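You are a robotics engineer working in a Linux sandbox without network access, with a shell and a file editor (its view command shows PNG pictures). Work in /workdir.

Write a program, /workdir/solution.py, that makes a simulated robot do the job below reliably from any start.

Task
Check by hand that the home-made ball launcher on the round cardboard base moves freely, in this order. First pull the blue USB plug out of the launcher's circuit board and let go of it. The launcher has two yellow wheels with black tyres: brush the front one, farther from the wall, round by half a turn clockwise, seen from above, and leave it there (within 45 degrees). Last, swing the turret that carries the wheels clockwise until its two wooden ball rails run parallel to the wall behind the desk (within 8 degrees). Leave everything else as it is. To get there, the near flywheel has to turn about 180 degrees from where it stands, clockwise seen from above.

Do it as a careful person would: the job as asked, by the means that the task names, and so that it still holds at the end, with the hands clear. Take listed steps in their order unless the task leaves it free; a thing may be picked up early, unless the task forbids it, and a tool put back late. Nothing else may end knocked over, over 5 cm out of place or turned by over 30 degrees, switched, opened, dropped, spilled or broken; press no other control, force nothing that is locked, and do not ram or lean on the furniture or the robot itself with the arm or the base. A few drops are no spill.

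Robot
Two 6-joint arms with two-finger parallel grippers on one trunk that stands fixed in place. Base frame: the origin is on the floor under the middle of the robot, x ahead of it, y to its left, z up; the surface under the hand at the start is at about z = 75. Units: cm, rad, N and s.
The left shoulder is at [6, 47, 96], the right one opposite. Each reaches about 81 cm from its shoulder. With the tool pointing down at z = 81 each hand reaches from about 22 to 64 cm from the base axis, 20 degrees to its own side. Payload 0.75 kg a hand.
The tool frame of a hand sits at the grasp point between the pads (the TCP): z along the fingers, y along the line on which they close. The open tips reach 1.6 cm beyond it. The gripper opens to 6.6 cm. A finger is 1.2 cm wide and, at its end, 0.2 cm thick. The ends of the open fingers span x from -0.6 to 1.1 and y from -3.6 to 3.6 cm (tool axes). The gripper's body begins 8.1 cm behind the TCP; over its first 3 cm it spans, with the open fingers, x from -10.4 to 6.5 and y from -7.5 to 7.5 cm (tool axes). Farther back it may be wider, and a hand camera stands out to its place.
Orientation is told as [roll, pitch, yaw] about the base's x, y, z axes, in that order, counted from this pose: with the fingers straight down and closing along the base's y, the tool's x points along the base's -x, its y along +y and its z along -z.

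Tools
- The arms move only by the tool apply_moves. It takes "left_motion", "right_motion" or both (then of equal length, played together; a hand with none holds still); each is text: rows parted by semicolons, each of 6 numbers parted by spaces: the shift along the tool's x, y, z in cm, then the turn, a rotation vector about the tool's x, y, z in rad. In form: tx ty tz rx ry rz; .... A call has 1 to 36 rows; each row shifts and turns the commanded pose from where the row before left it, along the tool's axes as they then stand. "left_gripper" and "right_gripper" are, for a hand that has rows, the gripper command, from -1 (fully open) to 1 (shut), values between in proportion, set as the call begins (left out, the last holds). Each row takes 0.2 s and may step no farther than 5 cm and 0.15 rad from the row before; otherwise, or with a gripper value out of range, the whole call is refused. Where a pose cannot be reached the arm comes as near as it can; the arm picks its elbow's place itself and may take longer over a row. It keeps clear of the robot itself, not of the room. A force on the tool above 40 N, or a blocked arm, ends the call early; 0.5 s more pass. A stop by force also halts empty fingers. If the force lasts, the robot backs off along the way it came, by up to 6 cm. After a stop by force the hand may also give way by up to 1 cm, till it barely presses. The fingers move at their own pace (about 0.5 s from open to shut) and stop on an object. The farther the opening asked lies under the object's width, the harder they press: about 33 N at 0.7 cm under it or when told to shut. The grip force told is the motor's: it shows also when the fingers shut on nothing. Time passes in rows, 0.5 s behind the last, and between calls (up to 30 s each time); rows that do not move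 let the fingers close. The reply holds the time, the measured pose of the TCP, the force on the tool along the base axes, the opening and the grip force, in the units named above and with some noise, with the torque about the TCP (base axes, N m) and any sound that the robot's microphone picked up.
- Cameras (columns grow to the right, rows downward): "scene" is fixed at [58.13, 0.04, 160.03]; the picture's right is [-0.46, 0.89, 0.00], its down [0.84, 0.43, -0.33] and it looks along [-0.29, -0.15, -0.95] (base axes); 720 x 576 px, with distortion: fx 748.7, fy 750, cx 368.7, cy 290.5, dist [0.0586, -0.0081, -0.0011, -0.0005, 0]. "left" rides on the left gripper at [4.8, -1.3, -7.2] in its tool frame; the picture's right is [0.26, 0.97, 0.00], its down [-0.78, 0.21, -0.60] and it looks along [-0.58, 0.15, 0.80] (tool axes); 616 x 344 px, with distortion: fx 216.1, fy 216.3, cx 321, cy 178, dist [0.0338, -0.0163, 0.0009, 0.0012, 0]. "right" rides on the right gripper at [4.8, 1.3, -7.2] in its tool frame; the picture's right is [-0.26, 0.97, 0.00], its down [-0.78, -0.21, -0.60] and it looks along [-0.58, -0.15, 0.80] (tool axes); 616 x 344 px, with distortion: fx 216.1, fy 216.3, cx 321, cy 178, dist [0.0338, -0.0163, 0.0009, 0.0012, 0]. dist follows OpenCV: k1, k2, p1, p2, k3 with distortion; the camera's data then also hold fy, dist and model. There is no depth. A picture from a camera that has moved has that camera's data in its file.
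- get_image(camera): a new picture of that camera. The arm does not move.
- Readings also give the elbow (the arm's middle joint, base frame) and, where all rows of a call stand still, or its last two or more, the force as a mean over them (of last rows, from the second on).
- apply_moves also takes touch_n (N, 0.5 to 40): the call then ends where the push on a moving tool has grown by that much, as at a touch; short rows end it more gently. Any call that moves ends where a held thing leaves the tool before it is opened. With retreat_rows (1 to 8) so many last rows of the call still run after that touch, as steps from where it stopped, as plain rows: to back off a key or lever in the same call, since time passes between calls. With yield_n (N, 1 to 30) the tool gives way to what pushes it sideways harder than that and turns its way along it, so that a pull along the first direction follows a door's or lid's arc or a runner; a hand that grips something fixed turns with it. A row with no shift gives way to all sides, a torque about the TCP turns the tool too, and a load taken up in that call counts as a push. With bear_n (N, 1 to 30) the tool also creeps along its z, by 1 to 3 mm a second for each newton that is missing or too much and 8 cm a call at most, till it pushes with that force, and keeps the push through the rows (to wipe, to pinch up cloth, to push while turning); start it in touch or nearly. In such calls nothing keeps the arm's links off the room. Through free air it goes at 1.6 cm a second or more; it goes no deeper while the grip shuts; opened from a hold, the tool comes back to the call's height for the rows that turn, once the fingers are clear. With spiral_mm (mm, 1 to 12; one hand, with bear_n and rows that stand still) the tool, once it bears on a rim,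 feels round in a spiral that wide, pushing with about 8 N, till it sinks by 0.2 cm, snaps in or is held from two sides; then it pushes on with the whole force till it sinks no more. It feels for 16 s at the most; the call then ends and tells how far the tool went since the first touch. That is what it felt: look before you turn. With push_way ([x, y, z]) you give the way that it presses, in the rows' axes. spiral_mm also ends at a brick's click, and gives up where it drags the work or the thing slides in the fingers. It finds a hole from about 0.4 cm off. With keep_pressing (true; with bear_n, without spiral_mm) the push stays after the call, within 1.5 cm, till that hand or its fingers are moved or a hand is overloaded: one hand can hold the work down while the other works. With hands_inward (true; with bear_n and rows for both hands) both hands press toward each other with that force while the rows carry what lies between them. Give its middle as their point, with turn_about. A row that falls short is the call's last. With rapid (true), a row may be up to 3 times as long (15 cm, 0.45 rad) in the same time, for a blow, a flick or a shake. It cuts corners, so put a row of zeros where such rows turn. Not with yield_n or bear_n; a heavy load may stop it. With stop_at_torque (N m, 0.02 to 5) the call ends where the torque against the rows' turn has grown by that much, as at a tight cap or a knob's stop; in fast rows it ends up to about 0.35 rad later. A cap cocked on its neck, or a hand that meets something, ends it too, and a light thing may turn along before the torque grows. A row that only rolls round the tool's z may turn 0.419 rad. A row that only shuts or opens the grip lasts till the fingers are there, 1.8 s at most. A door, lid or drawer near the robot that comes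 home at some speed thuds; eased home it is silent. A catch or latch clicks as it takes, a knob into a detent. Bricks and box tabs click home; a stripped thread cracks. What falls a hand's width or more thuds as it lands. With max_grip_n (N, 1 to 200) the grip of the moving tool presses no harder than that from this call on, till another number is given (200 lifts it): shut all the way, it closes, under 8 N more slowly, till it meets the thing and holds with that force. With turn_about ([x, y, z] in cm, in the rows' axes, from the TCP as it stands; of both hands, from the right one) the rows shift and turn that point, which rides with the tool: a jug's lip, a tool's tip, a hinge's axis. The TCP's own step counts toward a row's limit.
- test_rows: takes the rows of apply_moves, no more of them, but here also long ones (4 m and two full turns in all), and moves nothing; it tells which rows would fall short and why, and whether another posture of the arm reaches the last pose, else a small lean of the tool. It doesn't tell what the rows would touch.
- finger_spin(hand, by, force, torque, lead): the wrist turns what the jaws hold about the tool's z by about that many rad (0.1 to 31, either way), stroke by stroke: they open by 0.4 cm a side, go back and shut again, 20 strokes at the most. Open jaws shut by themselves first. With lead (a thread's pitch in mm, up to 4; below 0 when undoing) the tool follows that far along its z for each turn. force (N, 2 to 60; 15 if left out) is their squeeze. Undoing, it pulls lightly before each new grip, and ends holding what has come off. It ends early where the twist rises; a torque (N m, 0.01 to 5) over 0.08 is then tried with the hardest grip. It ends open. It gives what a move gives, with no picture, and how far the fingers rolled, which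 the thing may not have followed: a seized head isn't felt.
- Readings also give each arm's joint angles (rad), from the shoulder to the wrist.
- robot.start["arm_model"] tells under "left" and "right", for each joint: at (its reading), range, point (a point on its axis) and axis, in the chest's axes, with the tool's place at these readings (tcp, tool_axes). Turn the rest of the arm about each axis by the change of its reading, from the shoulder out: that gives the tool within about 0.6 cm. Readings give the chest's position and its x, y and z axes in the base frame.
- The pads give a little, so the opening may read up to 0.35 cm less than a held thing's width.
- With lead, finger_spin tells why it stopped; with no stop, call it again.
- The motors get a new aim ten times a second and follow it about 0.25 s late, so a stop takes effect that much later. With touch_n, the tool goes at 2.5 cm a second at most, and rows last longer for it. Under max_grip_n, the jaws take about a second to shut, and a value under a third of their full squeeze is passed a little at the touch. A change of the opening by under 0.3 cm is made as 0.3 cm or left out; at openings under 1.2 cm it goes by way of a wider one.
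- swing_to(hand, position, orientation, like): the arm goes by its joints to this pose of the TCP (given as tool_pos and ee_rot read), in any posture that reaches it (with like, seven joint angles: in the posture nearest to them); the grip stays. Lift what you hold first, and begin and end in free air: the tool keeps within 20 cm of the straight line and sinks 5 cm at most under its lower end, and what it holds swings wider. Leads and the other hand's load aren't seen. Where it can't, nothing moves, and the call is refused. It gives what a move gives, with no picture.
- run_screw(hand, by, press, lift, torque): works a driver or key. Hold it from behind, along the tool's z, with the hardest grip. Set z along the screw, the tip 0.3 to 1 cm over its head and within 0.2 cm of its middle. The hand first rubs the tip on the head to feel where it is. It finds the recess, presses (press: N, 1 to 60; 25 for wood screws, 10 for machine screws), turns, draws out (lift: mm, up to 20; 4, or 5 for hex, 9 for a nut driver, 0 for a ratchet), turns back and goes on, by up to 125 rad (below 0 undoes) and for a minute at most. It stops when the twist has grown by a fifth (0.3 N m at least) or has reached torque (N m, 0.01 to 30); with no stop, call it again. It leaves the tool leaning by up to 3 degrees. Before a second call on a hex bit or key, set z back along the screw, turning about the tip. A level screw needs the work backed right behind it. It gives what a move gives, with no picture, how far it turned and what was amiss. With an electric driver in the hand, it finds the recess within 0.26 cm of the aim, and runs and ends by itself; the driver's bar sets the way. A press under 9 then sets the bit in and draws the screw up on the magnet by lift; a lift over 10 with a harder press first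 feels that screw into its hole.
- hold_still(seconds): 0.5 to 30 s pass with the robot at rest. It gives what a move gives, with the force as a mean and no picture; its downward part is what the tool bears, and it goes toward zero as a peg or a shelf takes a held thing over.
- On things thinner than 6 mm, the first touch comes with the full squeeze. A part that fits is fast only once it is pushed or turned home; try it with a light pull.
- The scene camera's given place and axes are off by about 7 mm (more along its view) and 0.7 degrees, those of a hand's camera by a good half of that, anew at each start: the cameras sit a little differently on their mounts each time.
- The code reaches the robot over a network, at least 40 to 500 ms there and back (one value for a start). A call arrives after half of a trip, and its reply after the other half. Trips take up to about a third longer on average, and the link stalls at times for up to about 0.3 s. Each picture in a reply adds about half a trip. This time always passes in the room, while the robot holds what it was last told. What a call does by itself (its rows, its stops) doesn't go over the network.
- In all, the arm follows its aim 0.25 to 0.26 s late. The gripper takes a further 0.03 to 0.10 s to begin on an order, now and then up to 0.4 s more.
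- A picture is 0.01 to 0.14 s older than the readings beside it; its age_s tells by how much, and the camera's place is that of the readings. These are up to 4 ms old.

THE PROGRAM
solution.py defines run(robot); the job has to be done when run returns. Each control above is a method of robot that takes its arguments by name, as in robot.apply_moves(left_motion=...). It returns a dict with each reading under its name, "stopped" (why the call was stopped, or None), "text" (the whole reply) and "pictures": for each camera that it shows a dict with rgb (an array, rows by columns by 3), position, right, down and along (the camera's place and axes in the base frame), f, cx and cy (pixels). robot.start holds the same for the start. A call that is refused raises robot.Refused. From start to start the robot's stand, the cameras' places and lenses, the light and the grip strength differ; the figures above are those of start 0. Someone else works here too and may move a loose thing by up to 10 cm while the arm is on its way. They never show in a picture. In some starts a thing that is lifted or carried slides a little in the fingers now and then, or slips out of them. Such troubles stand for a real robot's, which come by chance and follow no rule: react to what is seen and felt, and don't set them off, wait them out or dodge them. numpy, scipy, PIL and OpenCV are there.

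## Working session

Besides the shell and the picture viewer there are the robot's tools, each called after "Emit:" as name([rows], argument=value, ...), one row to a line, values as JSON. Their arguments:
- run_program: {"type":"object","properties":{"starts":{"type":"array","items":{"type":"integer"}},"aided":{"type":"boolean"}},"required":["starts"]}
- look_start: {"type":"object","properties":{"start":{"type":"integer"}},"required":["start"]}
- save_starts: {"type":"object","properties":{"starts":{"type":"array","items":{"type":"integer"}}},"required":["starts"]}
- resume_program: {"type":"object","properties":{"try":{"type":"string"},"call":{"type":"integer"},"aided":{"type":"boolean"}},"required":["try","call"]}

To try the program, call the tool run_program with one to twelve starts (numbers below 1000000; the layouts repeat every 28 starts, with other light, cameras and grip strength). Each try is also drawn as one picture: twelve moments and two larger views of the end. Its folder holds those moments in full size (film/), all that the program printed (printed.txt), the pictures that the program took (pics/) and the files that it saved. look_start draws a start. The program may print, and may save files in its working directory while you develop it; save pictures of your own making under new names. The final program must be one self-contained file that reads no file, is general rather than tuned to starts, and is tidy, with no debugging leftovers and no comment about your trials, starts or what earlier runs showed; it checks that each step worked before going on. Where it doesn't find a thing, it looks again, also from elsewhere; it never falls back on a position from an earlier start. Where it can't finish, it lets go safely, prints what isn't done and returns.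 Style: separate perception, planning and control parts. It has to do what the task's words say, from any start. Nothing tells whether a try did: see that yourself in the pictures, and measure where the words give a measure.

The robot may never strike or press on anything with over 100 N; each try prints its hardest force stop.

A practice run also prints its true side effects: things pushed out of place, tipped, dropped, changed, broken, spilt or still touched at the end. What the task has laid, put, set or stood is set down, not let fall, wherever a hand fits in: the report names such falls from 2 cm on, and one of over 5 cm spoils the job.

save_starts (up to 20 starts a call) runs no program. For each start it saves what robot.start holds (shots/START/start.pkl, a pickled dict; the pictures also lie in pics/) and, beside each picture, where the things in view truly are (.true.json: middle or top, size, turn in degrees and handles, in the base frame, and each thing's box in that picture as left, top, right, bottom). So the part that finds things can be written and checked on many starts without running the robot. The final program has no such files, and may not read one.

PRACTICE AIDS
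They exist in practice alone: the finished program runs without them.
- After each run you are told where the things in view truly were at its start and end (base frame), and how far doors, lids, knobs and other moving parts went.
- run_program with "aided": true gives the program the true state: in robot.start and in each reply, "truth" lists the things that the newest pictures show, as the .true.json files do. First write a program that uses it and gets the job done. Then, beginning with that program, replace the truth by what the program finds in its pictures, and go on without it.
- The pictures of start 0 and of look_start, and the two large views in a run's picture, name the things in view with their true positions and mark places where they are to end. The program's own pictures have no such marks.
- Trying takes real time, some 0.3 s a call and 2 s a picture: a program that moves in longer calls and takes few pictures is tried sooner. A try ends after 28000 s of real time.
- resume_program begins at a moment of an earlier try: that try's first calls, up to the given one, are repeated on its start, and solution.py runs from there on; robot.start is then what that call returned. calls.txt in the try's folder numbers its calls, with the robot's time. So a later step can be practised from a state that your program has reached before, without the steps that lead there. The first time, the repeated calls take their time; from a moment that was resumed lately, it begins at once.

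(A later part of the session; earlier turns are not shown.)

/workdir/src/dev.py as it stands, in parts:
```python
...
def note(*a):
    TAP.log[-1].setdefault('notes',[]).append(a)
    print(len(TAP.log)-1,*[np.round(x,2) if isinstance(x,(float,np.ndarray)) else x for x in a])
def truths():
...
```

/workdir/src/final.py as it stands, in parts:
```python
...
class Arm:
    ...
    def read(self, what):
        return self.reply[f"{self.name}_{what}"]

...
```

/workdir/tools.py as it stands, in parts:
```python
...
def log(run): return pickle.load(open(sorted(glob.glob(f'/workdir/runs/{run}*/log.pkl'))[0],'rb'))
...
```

Emit:
run_program(starts=[4,5,6,7,8], aided=true)

```text
start 4: the program ran to its end; ended at 190 s after 119 calls; force stops 0; side effects: none; picture: runs/025_start4/film.png
truly, at the start (base frame, cm): usb plug middle [50.3, -5.9, 76.7], turned -90.0 degrees; near flywheel middle [53.1, 0.1, 90.0], turned to -0.0 degrees (shut 0.0, open 360.0); launcher turret middle [54.3, 12.1, 97.4], turned to 20.0 degrees (shut 0.0, open 30.0); jumper wire middle [42.3, 7.7, 74.6]; jumper wire middle [42.0, 8.6, 74.1]; jumper wire middle [47.9, 6.5, 76.6]; jumper wire middle [47.5, 10.1, 75.9]; jumper wire middle [46.8, 12.7, 75.2]; jumper wire middle [52.9, -0.2, 81.0]; jumper wire middle [51.5, -5.7, 83.3]; jumper wire middle [52.0, -6.9, 83.2]; hot glue stick middle [56.8, -23.9, 76.3], turned -16.0 degrees; hot glue stick middle [57.1, -22.7, 76.3], turned -16.0 degrees; jumper wire middle [48.6, -1.9, 75.8]; far flywheel middle [63.0, 3.6, 90.2], turned to -0.0 degrees (shut 0.0, open 360.0); hot glue stick middle [57.4, -21.5, 76.3], turned -16.0 degrees
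truly, at the end (base frame, cm): usb plug middle [47.2, -6.2, 76.2], turned -96.0 degrees; near flywheel middle [52.4, 2.2, 90.0], turned to -170.6 degrees (shut 0.0, open 360.0); launcher turret middle [57.4, 13.1, 97.4], turned to 1.8 degrees (shut 0.0, open 30.0); jumper wire middle [50.5, -4.5, 83.3]; jumper wire middle [51.2, -6.0, 82.8]; jumper wire middle [46.8, 12.9, 75.3]; jumper wire middle [47.4, 10.1, 75.9]; jumper wire middle [42.1, 7.6, 74.8]; string of hot glue middle [49.2, 21.3, 75.3], turned -90.0 degrees; jumper wire middle [41.9, 8.6, 74.0]; jumper wire middle [48.9, -5.4, 77.5]; jumper wire middle [47.8, 6.5, 76.6]; jumper wire middle [49.9, -14.3, 75.5]; jumper wire middle [48.2, -4.9, 76.3]; jumper wire middle [52.7, -0.3, 81.0]; jumper wire middle [54.3, -16.2, 76.2]
truly, parts that move: near flywheel turns from 0 (shut) to 360 (open) degrees: -0 at the start, -170.6 to 2.4 on the way, -170.6 at the end; launcher turret turns from 0 (shut) to 30 (open) degrees: 20 at the start, 1.8 to 20.7 on the way, 1.8 at the end; far flywheel turns from 0 (shut) to 360 (open) degrees: -0 at the start, -0 to -0 on the way, 0 at the end
12 fit left [ 0.44 -0.05 -0.57] True [ 0.01  0.89  0.44 -0.24  1.17  1.1 ] [52.53  0.41 90.01] 20.08
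14 fit left [ 0.44 -0.05 -0.57] True [ 0.01  1.06  0.33 -0.32  1.11  1.27] [52.58  0.28 89.91] 20.11
14 wall None
22 fit right [-0.4  -0.14  0.29] True [-0.01  0.2   0.11  0.52 -0.66  0.03] [53.09  0.13 91.05] 20.23
24 fit right [-0.4  -0.14  0.32] True [-0.01  0.27  0.12  0.51 -0.67  0.06] [53.13  0.16 90.93] 20.23
24 wall 1.12
32 plug [ -3.13  -5.88 -14.65] true [20.0, [59.6, 2.9, 84.8]] [50.3, -5.9, 76.7]
39 hold 21.24 [ -1.95  10.17 -15.39] [-4.1, 6.2, 29.5]
45 plug [ -3.19  -5.85 -14.65] true [20.0, [59.6, 2.9, 84.8]] [50.3, -5.9, 76.7]
49 grip 1.24 [49.12 -5.54 76.71] [-2.9, -1.3, 8.3]
50 HEARD pop
52 grip 3.13 [46.69 -5.86 76.59] [1.3, 2.6, -0.6]
58 plug [ -6.45  -6.04 -14.65] true [20.0, [59.6, 2.9, 84.8]] [47.3, -6.0, 76.3]
63 wheels right 0.0 [53.12  0.12 90.93] off wall 19.1 true [-0.0, 20.0, [59.6, 2.9, 84.8], -0.0]
65 wheels right -0.18 [53.1   0.15 90.93] off wall 19.03 true [-0.0, 20.0, [59.6, 2.9, 84.8], -0.0]
73 wheels right 32.03 [53.04  0.1  90.93] off wall 19.12 true [-32.6, 20.0, [59.6, 2.9, 84.8], -0.0]
81 wheels right 68.54 [53.16  0.21 90.93] off wall 18.28 true [-68.9, 19.2, [59.6, 2.9, 84.8], -0.0]
89 wheels right 105.88 [53.11  0.16 90.93] off wall 19.11 true [-106.8, 20.1, [59.6, 2.9, 84.8], -0.0]
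97 wheels right 145.11 [53.08  0.23 90.93] off wall 18.64 true [-145.5, 19.6, [59.6, 2.9, 84.8], -0.0]
105 wheels right 169.49 [53.1   0.14 90.93] off wall 19.12 true [-170.6, 20.1, [59.6, 2.9, 84.8], -0.0]
107 wheels right 169.63 [53.2   0.19 90.93] off wall 19.13 true [-170.6, 20.1, [59.6, 2.9, 84.8], -0.0]
112 grip 1.98 [55.69 -8.04 88.19] [-4.4, -3.7, 2.7]
114 grip 3.98 [52.02 -6.21 88.15] [0.4, 0.2, -0.7]
118 wheels right 169.77 [52.43  2.31 90.93] off wall 0.26 true [-170.6, 1.8, [59.4, 2.7, 84.8], 0.0]
Done: the plug is out, the wheel has turned by 170 degrees and the rails lie 0 degrees off the wall's line.

start 5: the program ran to its end; ended at 226 s after 138 calls; force stops 0; side effects: none; picture: runs/025_start5/film.png
truly, at the start (base frame, cm): usb plug middle [50.3, -0.9, 76.7], turned -90.0 degrees; near flywheel middle [53.1, 5.1, 90.0], turned to -0.0 degrees (shut 0.0, open 360.0); launcher turret middle [54.3, 17.1, 97.4], turned to 20.0 degrees (shut 0.0, open 30.0); jumper wire middle [42.3, 12.7, 74.6]; jumper wire middle [42.0, 13.6, 74.1]; jumper wire middle [47.9, 11.5, 76.6]; jumper wire middle [47.5, 15.1, 75.9]; jumper wire middle [46.8, 17.7, 75.2]; jumper wire middle [51.5, -0.7, 83.3]; jumper wire middle [52.9, 4.8, 81.0]; jumper wire middle [52.0, -1.9, 83.2]; far flywheel middle [63.0, 8.6, 90.2], turned to -0.0 degrees (shut 0.0, open 360.0); jumper wire middle [48.6, 3.1, 75.8]; jumper wire middle [49.2, 0.0, 77.6]; jumper wire middle [48.4, 0.1, 76.3]; AA battery middle [57.4, 18.8, 76.6], turned -92.0 degrees
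truly, at the end (base frame, cm): usb plug middle [46.9, -0.8, 76.2], turned -92.0 degrees; near flywheel middle [52.4, 7.0, 90.0], turned to -172.2 degrees (shut 0.0, open 360.0); launcher turret middle [57.1, 18.1, 97.4], turned to 3.6 degrees (shut 0.0, open 30.0); jumper wire middle [50.5, 0.4, 83.3]; jumper wire middle [51.2, -1.1, 82.9]; jumper wire middle [42.0, 12.8, 75.2]; jumper wire middle [46.7, 17.7, 75.2]; jumper wire middle [47.4, 15.1, 75.9]; string of hot glue middle [49.2, 26.3, 75.3], turned -90.0 degrees; jumper wire middle [41.9, 13.7, 74.0]; jumper wire middle [47.7, 11.6, 76.6]; jumper wire middle [48.9, -0.3, 77.5]; jumper wire middle [49.9, -9.2, 75.5]; jumper wire middle [48.2, 0.1, 76.2]; jumper wire middle [52.7, 4.8, 81.0]; jumper wire middle [54.2, -11.1, 76.2]
truly, parts that move: near flywheel turns from 0 (shut) to 360 (open) degrees: -0 at the start, -172.6 to -0 on the way, -172.2 at the end; launcher turret turns from 0 (shut) to 30 (open) degrees: 20 at the start, 3.6 to 21.5 on the way, 3.6 at the end; far flywheel turns from 0 (shut) to 360 (open) degrees: -0 at the start, -0.4 to 0.1 on the way, 0.1 at the end
12 fit left [-0.15  0.18  0.22] True [ 0.01  1.23  0.34 -0.28  2.14 -1.2 ] [52.1   5.35 89.63] 20.3
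14 fit left [-0.14  0.18  0.16] True [ 0.01  1.42  0.19 -0.22  2.15 -1.11] [52.12  5.29 89.56] 20.44
14 wall None
22 fit right [-0.52 -0.31  0.17] True [-0.01  1.02  0.51 -1.8  -0.95  2.21] [53.52  4.45 90.05] 19.25
24 fit right [-0.53 -0.31  0.2 ] True [-0.01  0.36  0.45 -1.65 -0.5   1.33] [53.61  4.24 90.74] 19.23
24 wall 0.52
31 plug [ -3.12  -5.92 -14.65] true [20.0, [59.6, 7.9, 84.8]] [50.3, -0.9, 76.7]
38 hold 20.62 [ -2.08  10.12 -15.48] [1.2, -1.1, 29.2]
42 plug [ -3.05  -5.9  -14.65] true [20.0, [59.6, 7.9, 84.8]] [50.3, -0.9, 76.7]
45 grip 1.26 [49.82 -1.65 76.41] [-8.2, -11.2, 6.9]
46 HEARD pop
48 grip 3.11 [46.85 -1.73 76.25] [9.3, 18.1, -11.7]
53 plug [ -6.65  -5.86 -14.65] true [20.0, [59.6, 7.9, 84.8]] [47.2, -0.6, 76.3]
58 wheels right 0.0 [53.58  4.27 90.74] off wall 18.68 true [-0.0, 20.0, [59.6, 7.9, 84.8], -0.0]
61 wheels left -2.07 [52.21  5.26 89.56] off wall 20.01 true [-0.0, 20.0, [59.6, 7.9, 84.8], -0.0]
69 wheels left 26.72 [52.2   5.33 89.56] off wall 19.57 true [-28.6, 19.7, [59.6, 7.9, 84.8], -0.0]
77 wheels left 60.02 [52.19  5.26 89.56] off wall 20.71 true [-61.9, 20.7, [59.6, 7.9, 84.8], -0.2]
87 wheels left 88.86 [52.13  5.27 89.56] off wall 18.98 true [-91.0, 19.2, [59.6, 7.9, 84.8], -0.2]
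95 wheels left 123.01 [52.14  5.37 89.56] off wall 18.87 true [-125.1, 19.0, [59.6, 7.9, 84.8], -0.2]
104 wheels left 144.73 [52.08  5.36 89.56] off wall 19.36 true [-146.9, 19.5, [59.6, 7.9, 84.8], -0.1]
113 wheels left 162.25 [52.19  5.24 89.56] off wall 19.78 true [-164.6, 20.0, [59.6, 7.9, 84.8], -0.3]
123 wheels left 171.05 [52.16  5.25 89.56] off wall 19.94 true [-172.6, 20.1, [59.6, 7.9, 84.8], -0.3]
126 wheels right 171.5 [53.56  4.3  90.74] off wall 18.77 true [-172.6, 20.1, [59.6, 7.9, 84.8], -0.3]
131 grip 1.99 [55.73 -3.89 87.79] [-4.0, -2.6, 2.6]
133 grip 3.99 [52.56 -2.38 87.86] [-1.2, -1.9, -1.2]
137 wheels right 170.58 [52.91  6.21 90.74] off wall 1.73 true [-172.2, 3.6, [59.4, 7.8, 84.8], 0.1]
Done: the plug is out, the wheel has turned by 171 degrees and the rails lie 2 degrees off the wall's line.

start 6: the program ran to its end; ended at 215 s after 117 calls; force stops 0; side effects: none; picture: runs/025_start6/film.png
truly, at the start (base frame, cm): usb plug middle [45.3, -5.9, 76.7], turned -90.0 degrees; near flywheel middle [48.1, 0.1, 90.0], turned to -0.0 degrees (shut 0.0, open 360.0); launcher turret middle [49.3, 12.1, 97.4], turned to 20.0 degrees (shut 0.0, open 30.0); jumper wire middle [47.0, -6.9, 83.2]; hot glue stick middle [51.8, -23.9, 76.3], turned -16.0 degrees; jumper wire middle [46.5, -5.7, 83.3]; hot glue stick middle [52.1, -22.7, 76.3], turned -16.0 degrees; hot glue stick middle [52.4, -21.5, 76.3], turned -16.0 degrees; jumper wire middle [49.6, -16.1, 76.2]; opened glue stick pack middle [52.4, -20.1, 76.0], turned -106.0 degrees; jumper wire middle [45.2, -14.2, 75.5]; ultrasonic sensor middle [57.4, -14.5, 76.2], turned -170.0 degrees; sensor lead middle [53.2, -8.6, 78.0]; sensor lead middle [52.9, -8.6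, 77.9]; sensor lead middle [53.4, -8.6, 78.0]; sensor lead middle [53.6, -8.6, 78.0]
truly, at the end (base frame, cm): usb plug middle [42.4, -6.0, 76.3], turned -92.0 degrees; near flywheel middle [47.4, 2.2, 90.0], turned to -173.6 degrees (shut 0.0, open 360.0); launcher turret middle [52.4, 13.2, 97.4], turned to 2.0 degrees (shut 0.0, open 30.0); jumper wire middle [45.6, -4.5, 83.3]; jumper wire middle [46.2, -6.0, 82.8]; jumper wire middle [37.1, 8.5, 75.9]; jumper wire middle [41.8, 12.7, 75.2]; jumper wire middle [42.4, 10.1, 75.9]; string of hot glue middle [44.2, 21.3, 75.3], turned -90.0 degrees; jumper wire middle [36.8, 8.6, 74.1]; jumper wire middle [42.8, 7.7, 76.8]; jumper wire middle [44.0, -5.2, 77.5]; jumper wire middle [45.0, -14.2, 75.5]; jumper wire middle [43.3, -4.8, 76.3]; jumper wire middle [47.7, -0.2, 81.0]; jumper wire middle [43.4, -1.8, 75.8]
truly, parts that move: near flywheel turns from 0 (shut) to 360 (open) degrees: -0 at the start, -173.6 to 3.4 on the way, -173.6 at the end; launcher turret turns from 0 (shut) to 30 (open) degrees: 20 at the start, 2 to 20.9 on the way, 2 at the end; far flywheel turns from 0 (shut) to 360 (open) degrees: -0 at the start, -0 to 0.1 on the way, -0 at the end
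12 fit left [-0.27  0.09  0.02] True [ 0.01  1.15  0.53  0.65 -1.28 -5.07] [48.05  0.14 89.53] 19.87
14 fit left [-0.26  0.08  0.01] True [ 0.01  1.48  0.07  0.93 -1.36 -5.27] [48.08 -0.09 89.42] 19.83
14 wall None
22 fit right [-0.25  0.12 -0.14] True [-0.01  0.89  0.63  3.45 -0.28 -1.43] [46.87  0.98 90.06] 21.47
24 fit right [-0.25  0.12 -0.1 ] True [-0.01  0.77  0.7   3.48 -0.23 -1.59] [46.86  0.92 90.07] 21.52
24 wall 1.82
31 plug [ -3.06  -6.31 -14.65] true [20.0, [54.6, 2.9, 84.8]] [45.3, -5.9, 76.7]
40 hold 20.3 [ -1.93   9.94 -15.35] [0.5, 1.1, 30.5]
44 plug [ -3.06  -6.23 -14.65] true [20.0, [54.6, 2.9, 84.8]] [45.3, -5.9, 76.7]
47 grip 1.25 [43.24 -5.4  75.87] [-8.3, -12.8, 8.6]
48 HEARD pop
50 grip 3.13 [40.61 -5.55 75.65] [6.0, 12.3, -10.9]
56 plug [ -6.15  -6.54 -14.65] true [19.9, [54.6, 2.9, 84.8]] [42.5, -5.9, 76.3]
61 wheels right 0.0 [46.8   0.92 90.07] off wall 19.61 true [0.1, 19.9, [54.6, 2.9, 84.8], 0.1]
63 wheels right -0.19 [46.74  0.85 90.07] off wall 19.64 true [0.1, 19.9, [54.6, 2.9, 84.8], 0.1]
71 wheels right 28.51 [46.8   1.04 90.07] off wall 18.59 true [-29.3, 18.8, [54.6, 2.9, 84.8], 0.1]
79 wheels right 67.02 [46.72  0.96 90.07] off wall 18.43 true [-66.9, 18.9, [54.6, 2.9, 84.8], 0.1]
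87 wheels right 109.64 [46.75  0.73 90.07] off wall 20.64 true [-110.0, 20.9, [54.6, 2.9, 84.8], 0.1]
95 wheels right 151.31 [46.79  0.91 90.07] off wall 19.66 true [-151.3, 19.9, [54.6, 2.9, 84.8], 0.1]
104 wheels right 172.46 [46.79  0.95 90.07] off wall 18.9 true [-173.5, 19.3, [54.6, 2.9, 84.8], 0.1]
106 wheels right 172.81 [46.8   0.98 90.07] off wall 19.07 true [-173.5, 19.3, [54.6, 2.9, 84.8], 0.1]
110 grip 1.97 [49.37 -7.39 87.21] [-4.9, -3.0, 3.7]
112 grip 3.97 [45.6  -5.44 87.02] [-4.5, -10.1, 1.9]
116 wheels right 172.85 [46.16  3.   90.07] off wall 1.17 true [-173.6, 2.0, [54.5, 2.9, 84.8], -0.0]
Done: the plug is out, the wheel has turned by 173 degrees and the rails lie 1 degrees off the wall's line.

start 7: the program ran to its end; ended at 201 s after 124 calls; force stops 0; side effects: none; picture: runs/025_start7/film.png
truly, at the start (base frame, cm): usb plug middle [50.3, -5.9, 76.7], turned -90.0 degrees; near flywheel middle [53.1, 0.1, 90.0], turned to -0.0 degrees (shut 0.0, open 360.0); launcher turret middle [54.3, 12.1, 97.4], turned to 20.0 degrees (shut 0.0, open 30.0); jumper wire middle [42.3, 7.7, 74.6]; jumper wire middle [42.0, 8.6, 74.1]; jumper wire middle [47.5, 10.1, 75.9]; jumper wire middle [47.9, 6.5, 76.6]; jumper wire middle [46.8, 12.7, 75.2]; jumper wire middle [52.9, -0.2, 81.0]; jumper wire middle [51.5, -5.7, 83.3]; jumper wire middle [52.0, -6.9, 83.2]; jumper wire middle [48.6, -1.9, 75.8]; far flywheel middle [63.0, 3.6, 90.2], turned to -0.0 degrees (shut 0.0, open 360.0); jumper wire middle [49.2, -5.0, 77.6]; jumper wire middle [48.4, -4.9, 76.3]; AA battery middle [57.4, 13.8, 76.6], turned -92.0 degrees
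truly, at the end (base frame, cm): usb plug middle [46.9, -5.6, 76.2], turned -91.0 degrees; near flywheel middle [52.4, 2.2, 90.0], turned to -174.7 degrees (shut 0.0, open 360.0); launcher turret middle [57.4, 13.2, 97.4], turned to 2.1 degrees (shut 0.0, open 30.0); jumper wire middle [50.5, -4.5, 83.3]; jumper wire middle [51.2, -6.0, 82.8]; jumper wire middle [42.0, 7.9, 75.3]; jumper wire middle [46.8, 12.7, 75.2]; jumper wire middle [47.4, 10.1, 75.9]; string of hot glue middle [49.2, 21.3, 75.3], turned -90.0 degrees; jumper wire middle [41.9, 8.8, 74.0]; jumper wire middle [47.8, 6.8, 76.6]; jumper wire middle [48.9, -5.2, 77.5]; jumper wire middle [49.9, -14.2, 75.5]; jumper wire middle [48.2, -4.8, 76.2]; jumper wire middle [52.7, -0.2, 81.0]; jumper wire middle [54.2, -16.1, 76.2]
truly, parts that move: near flywheel turns from 0 (shut) to 360 (open) degrees: -0 at the start, -174.7 to 2 on the way, -174.7 at the end; launcher turret turns from 0 (shut) to 30 (open) degrees: 20 at the start, 2.1 to 20.4 on the way, 2.1 at the end; far flywheel turns from 0 (shut) to 360 (open) degrees: -0 at the start, -0.1 to -0 on the way, -0.1 at the end
12 fit left [-0.07 -0.62 -0.59] True [ 0.01  1.66  0.54 -1.26 -0.78 -0.68] [53.2   0.44 89.1 ] 20.14
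14 fit left [-0.09 -0.63 -0.52] True [ 0.01  1.74  0.58 -1.19 -0.89 -0.56] [53.24  0.38 88.86] 20.2
14 wall None
22 fit right [ 0.27  0.1  -0.74] True [-0.01 -0.25 -0.12  1.11  1.02 -0.29] [52.57  0.17 91.5 ] 20.34
24 fit right [ 0.28  0.09 -0.75] True [-0.01 -0.14 -0.08  1.08  1.02 -0.24] [52.59  0.18 91.34] 20.31
24 wall 0.37
31 plug [ -3.13  -5.83 -14.65] true [20.0, [59.6, 2.9, 84.8]] [50.3, -5.9, 76.7]
38 hold 21.42 [ -1.85  10.19 -15.36] [-1.7, 4.4, 29.3]
43 plug [ -2.91  -5.78 -14.65] true [20.0, [59.6, 2.9, 84.8]] [50.3, -5.9, 76.7]
46 grip 1.25 [48.88 -5.48 77.14] [-6.9, -9.0, 6.6]
47 HEARD pop
49 grip 3.12 [45.83 -5.54 76.87] [8.0, 11.8, -10.3]
54 plug [ -6.51  -5.61 -14.65] true [20.1, [59.6, 2.9, 84.8]] [47.2, -5.5, 76.3]
59 wheels right 0.0 [52.6   0.44 91.34] off wall 20.18 true [-0.0, 20.1, [59.6, 2.9, 84.8], -0.0]
61 wheels right -0.19 [52.67  0.22 91.34] off wall 19.74 true [-0.0, 20.1, [59.6, 2.9, 84.8], -0.0]
69 wheels right 28.17 [52.63  0.36 91.34] off wall 19.23 true [-29.2, 19.4, [59.6, 2.9, 84.8], -0.0]
77 wheels right 61.61 [52.57  0.26 91.34] off wall 19.21 true [-62.0, 19.4, [59.6, 2.9, 84.8], -0.0]
85 wheels right 96.37 [52.56  0.35 91.34] off wall 19.1 true [-97.6, 19.3, [59.6, 2.9, 84.8], -0.0]
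93 wheels right 130.62 [52.57  0.4  91.34] off wall 18.43 true [-131.0, 18.7, [59.6, 2.9, 84.8], -0.0]
103 wheels right 160.16 [52.48  0.3  91.34] off wall 18.18 true [-162.0, 18.5, [59.6, 2.9, 84.8], -0.0]
111 wheels right 173.55 [52.62  0.26 91.34] off wall 19.64 true [-174.7, 19.8, [59.6, 2.9, 84.8], -0.0]
113 wheels right 173.01 [52.59  0.27 91.34] off wall 19.67 true [-174.7, 19.8, [59.6, 2.9, 84.8], -0.0]
117 grip 1.98 [54.94 -8.04 88.42] [-4.0, -5.6, 3.4]
119 grip 3.98 [51.34 -6.11 88.41] [3.3, 3.8, -0.2]
123 wheels right 173.63 [51.94  2.38 91.34] off wall 1.5 true [-174.7, 2.1, [59.4, 2.8, 84.8], -0.1]
Done: the plug is out, the wheel has turned by 174 degrees and the rails lie 2 degrees off the wall's line.

start 8: the program ran to its end; ended at 210 s after 120 calls; force stops 0; side effects: none; picture: runs/025_start8/film.png
truly, at the start (base frame, cm): usb plug middle [50.3, -0.9, 76.7], turned -90.0 degrees; near flywheel middle [53.1, 5.1, 90.0], turned to -0.0 degrees (shut 0.0, open 360.0); launcher turret middle [54.3, 17.1, 97.4], turned to 20.0 degrees (shut 0.0, open 30.0); jumper wire middle [51.5, -0.6, 83.3]; jumper wire middle [52.9, 4.8, 81.0]; jumper wire middle [52.0, -1.9, 83.2]; jumper wire middle [42.3, 12.7, 74.6]; jumper wire middle [47.9, 11.5, 76.6]; jumper wire middle [42.0, 13.6, 74.1]; jumper wire middle [47.5, 15.1, 75.9]; jumper wire middle [46.8, 17.7, 75.2]; far flywheel middle [63.0, 8.7, 90.2], turned to -0.0 degrees (shut 0.0, open 360.0); jumper wire middle [49.2, 0.0, 77.6]; jumper wire middle [48.6, 3.1, 75.8]; jumper wire middle [48.4, 0.1, 76.3]; AA battery middle [57.4, 18.8, 76.6], turned -92.0 degrees
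truly, at the end (base frame, cm): usb plug middle [47.0, -0.5, 76.3], turned -88.0 degrees; near flywheel middle [52.3, 7.0, 90.0], turned to -174.1 degrees (shut 0.0, open 360.0); launcher turret middle [57.2, 18.0, 97.4], turned to 2.6 degrees (shut 0.0, open 30.0); jumper wire middle [50.4, 0.3, 83.3]; jumper wire middle [51.1, -1.1, 82.8]; jumper wire middle [46.7, 17.6, 75.2]; jumper wire middle [42.0, 12.3, 75.1]; jumper wire middle [47.4, 15.0, 75.9]; jumper wire middle [41.8, 13.6, 74.0]; jumper wire middle [47.7, 11.4, 76.6]; jumper wire middle [48.9, -0.3, 77.5]; jumper wire middle [49.8, -9.3, 75.5]; jumper wire middle [48.0, 0.0, 76.3]; jumper wire middle [52.6, 4.7, 81.0]; jumper wire middle [54.1, -11.2, 76.2]; jumper wire middle [48.3, 3.1, 75.8]
truly, parts that move: near flywheel turns from 0 (shut) to 360 (open) degrees: -0 at the start, -174.2 to 0.2 on the way, -174.1 at the end; launcher turret turns from 0 (shut) to 30 (open) degrees: 20 at the start, 2.6 to 20.6 on the way, 2.6 at the end; far flywheel turns from 0 (shut) to 360 (open) degrees: -0 at the start, -0.4 to -0 on the way, -0.4 at the end
12 fit left [-0.18 -0.09  0.35] True [0.01 1.26 0.4  0.77 0.95 0.29] [52.32  4.99 89.67] 20.13
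14 fit left [-0.18 -0.09  0.35] True [0.01 1.23 0.58 0.82 0.88 0.49] [52.3   5.02 89.5 ] 20.3
14 wall None
22 fit right [0.04 0.44 0.21] True [-0.01  0.57  0.22 -0.26  0.88 -0.12] [52.83  4.86 90.82] 19.78
24 fit right [0.04 0.44 0.22] True [-0.01  0.3   0.42 -0.25  0.88 -0.33] [52.83  4.77 90.89] 19.82
24 wall 0.93
31 plug [ -3.21  -5.96 -14.65] true [20.0, [59.6, 7.9, 84.8]] [50.3, -0.9, 76.7]
39 hold 21.02 [ -1.98  10.1  -15.36] [0.1, -0.1, 29.6]
44 plug [ -3.45  -5.86 -14.65] true [20.0, [59.6, 7.9, 84.8]] [50.3, -0.9, 76.7]
47 grip 1.25 [48.58 -1.02 76.53] [-9.2, -14.2, 7.6]
48 HEARD pop
50 grip 3.13 [46.04 -0.78 76.42] [7.6, 12.3, -10.1]
55 plug [ -6.44  -5.39 -14.65] true [20.0, [59.6, 7.9, 84.8]] [47.3, -0.3, 76.4]
60 wheels right 0.0 [52.78  4.83 90.89] off wall 18.67 true [0.0, 19.7, [59.6, 7.9, 84.8], 0.0]
63 wheels left -2.22 [52.33  5.04 89.5 ] off wall 19.1 true [0.0, 19.7, [59.6, 7.9, 84.8], 0.0]
71 wheels left 30.42 [52.27  5.23 89.5 ] off wall 18.27 true [-32.5, 18.9, [59.6, 7.9, 84.8], 0.0]
79 wheels left 65.68 [52.18  5.17 89.5 ] off wall 17.54 true [-67.8, 18.3, [59.6, 7.9, 84.8], 0.0]
87 wheels left 105.89 [52.31  5.07 89.5 ] off wall 18.75 true [-107.7, 19.4, [59.6, 7.9, 84.8], -0.1]
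96 wheels left 138.34 [52.26  5.16 89.5 ] off wall 18.58 true [-140.5, 19.1, [59.6, 7.9, 84.8], -0.1]
106 wheels left 171.92 [52.2   5.49 89.5 ] off wall 15.2 true [-174.0, 15.9, [59.6, 7.9, 84.8], -0.2]
109 wheels right 172.86 [52.62  5.25 90.89] off wall 14.71 true [-174.0, 15.9, [59.6, 7.9, 84.8], -0.2]
113 grip 1.97 [54.41 -3.05 87.99] [-4.1, -5.3, 3.2]
115 grip 3.97 [51.68 -1.72 88.09] [-0.9, -0.3, 1.4]
119 wheels right 172.66 [52.02  6.8  90.89] off wall 0.74 true [-174.1, 2.6, [59.4, 7.7, 84.8], -0.4]
Done: the plug is out, the wheel has turned by 173 degrees and the rails lie 1 degrees off the wall's line.
```

```bash
cd /workdir; cp src/final.py src/final_v3.py; python - <<'E'
d=open('src/dev.py').read()
d=d.replace("    print(len(TAP.log)-1,*[","    if a[0] in('STOPPED','SHORT') or a[0]=='HEARD' and a[1]!='pop': print(len(TAP.log)-1,*[")
open('src/dev.py','w').write(d)
E
cat > notes.py <<'E'
import sys
from tools import *
np.set_printoptions(precision=2,suppress=True,linewidth=200)
for k,r in enumerate(log(sys.argv[1])):
    for a in r.get('notes',[]):
        if len(sys.argv)<3 or a[0] in sys.argv[2:]: print(k,*[np.round(x,2) if isinstance(x,(float,np.ndarray)) else x for x in a])
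E
cat src/final.py src/dev.py > solution.py
```

```text
(no output)
```

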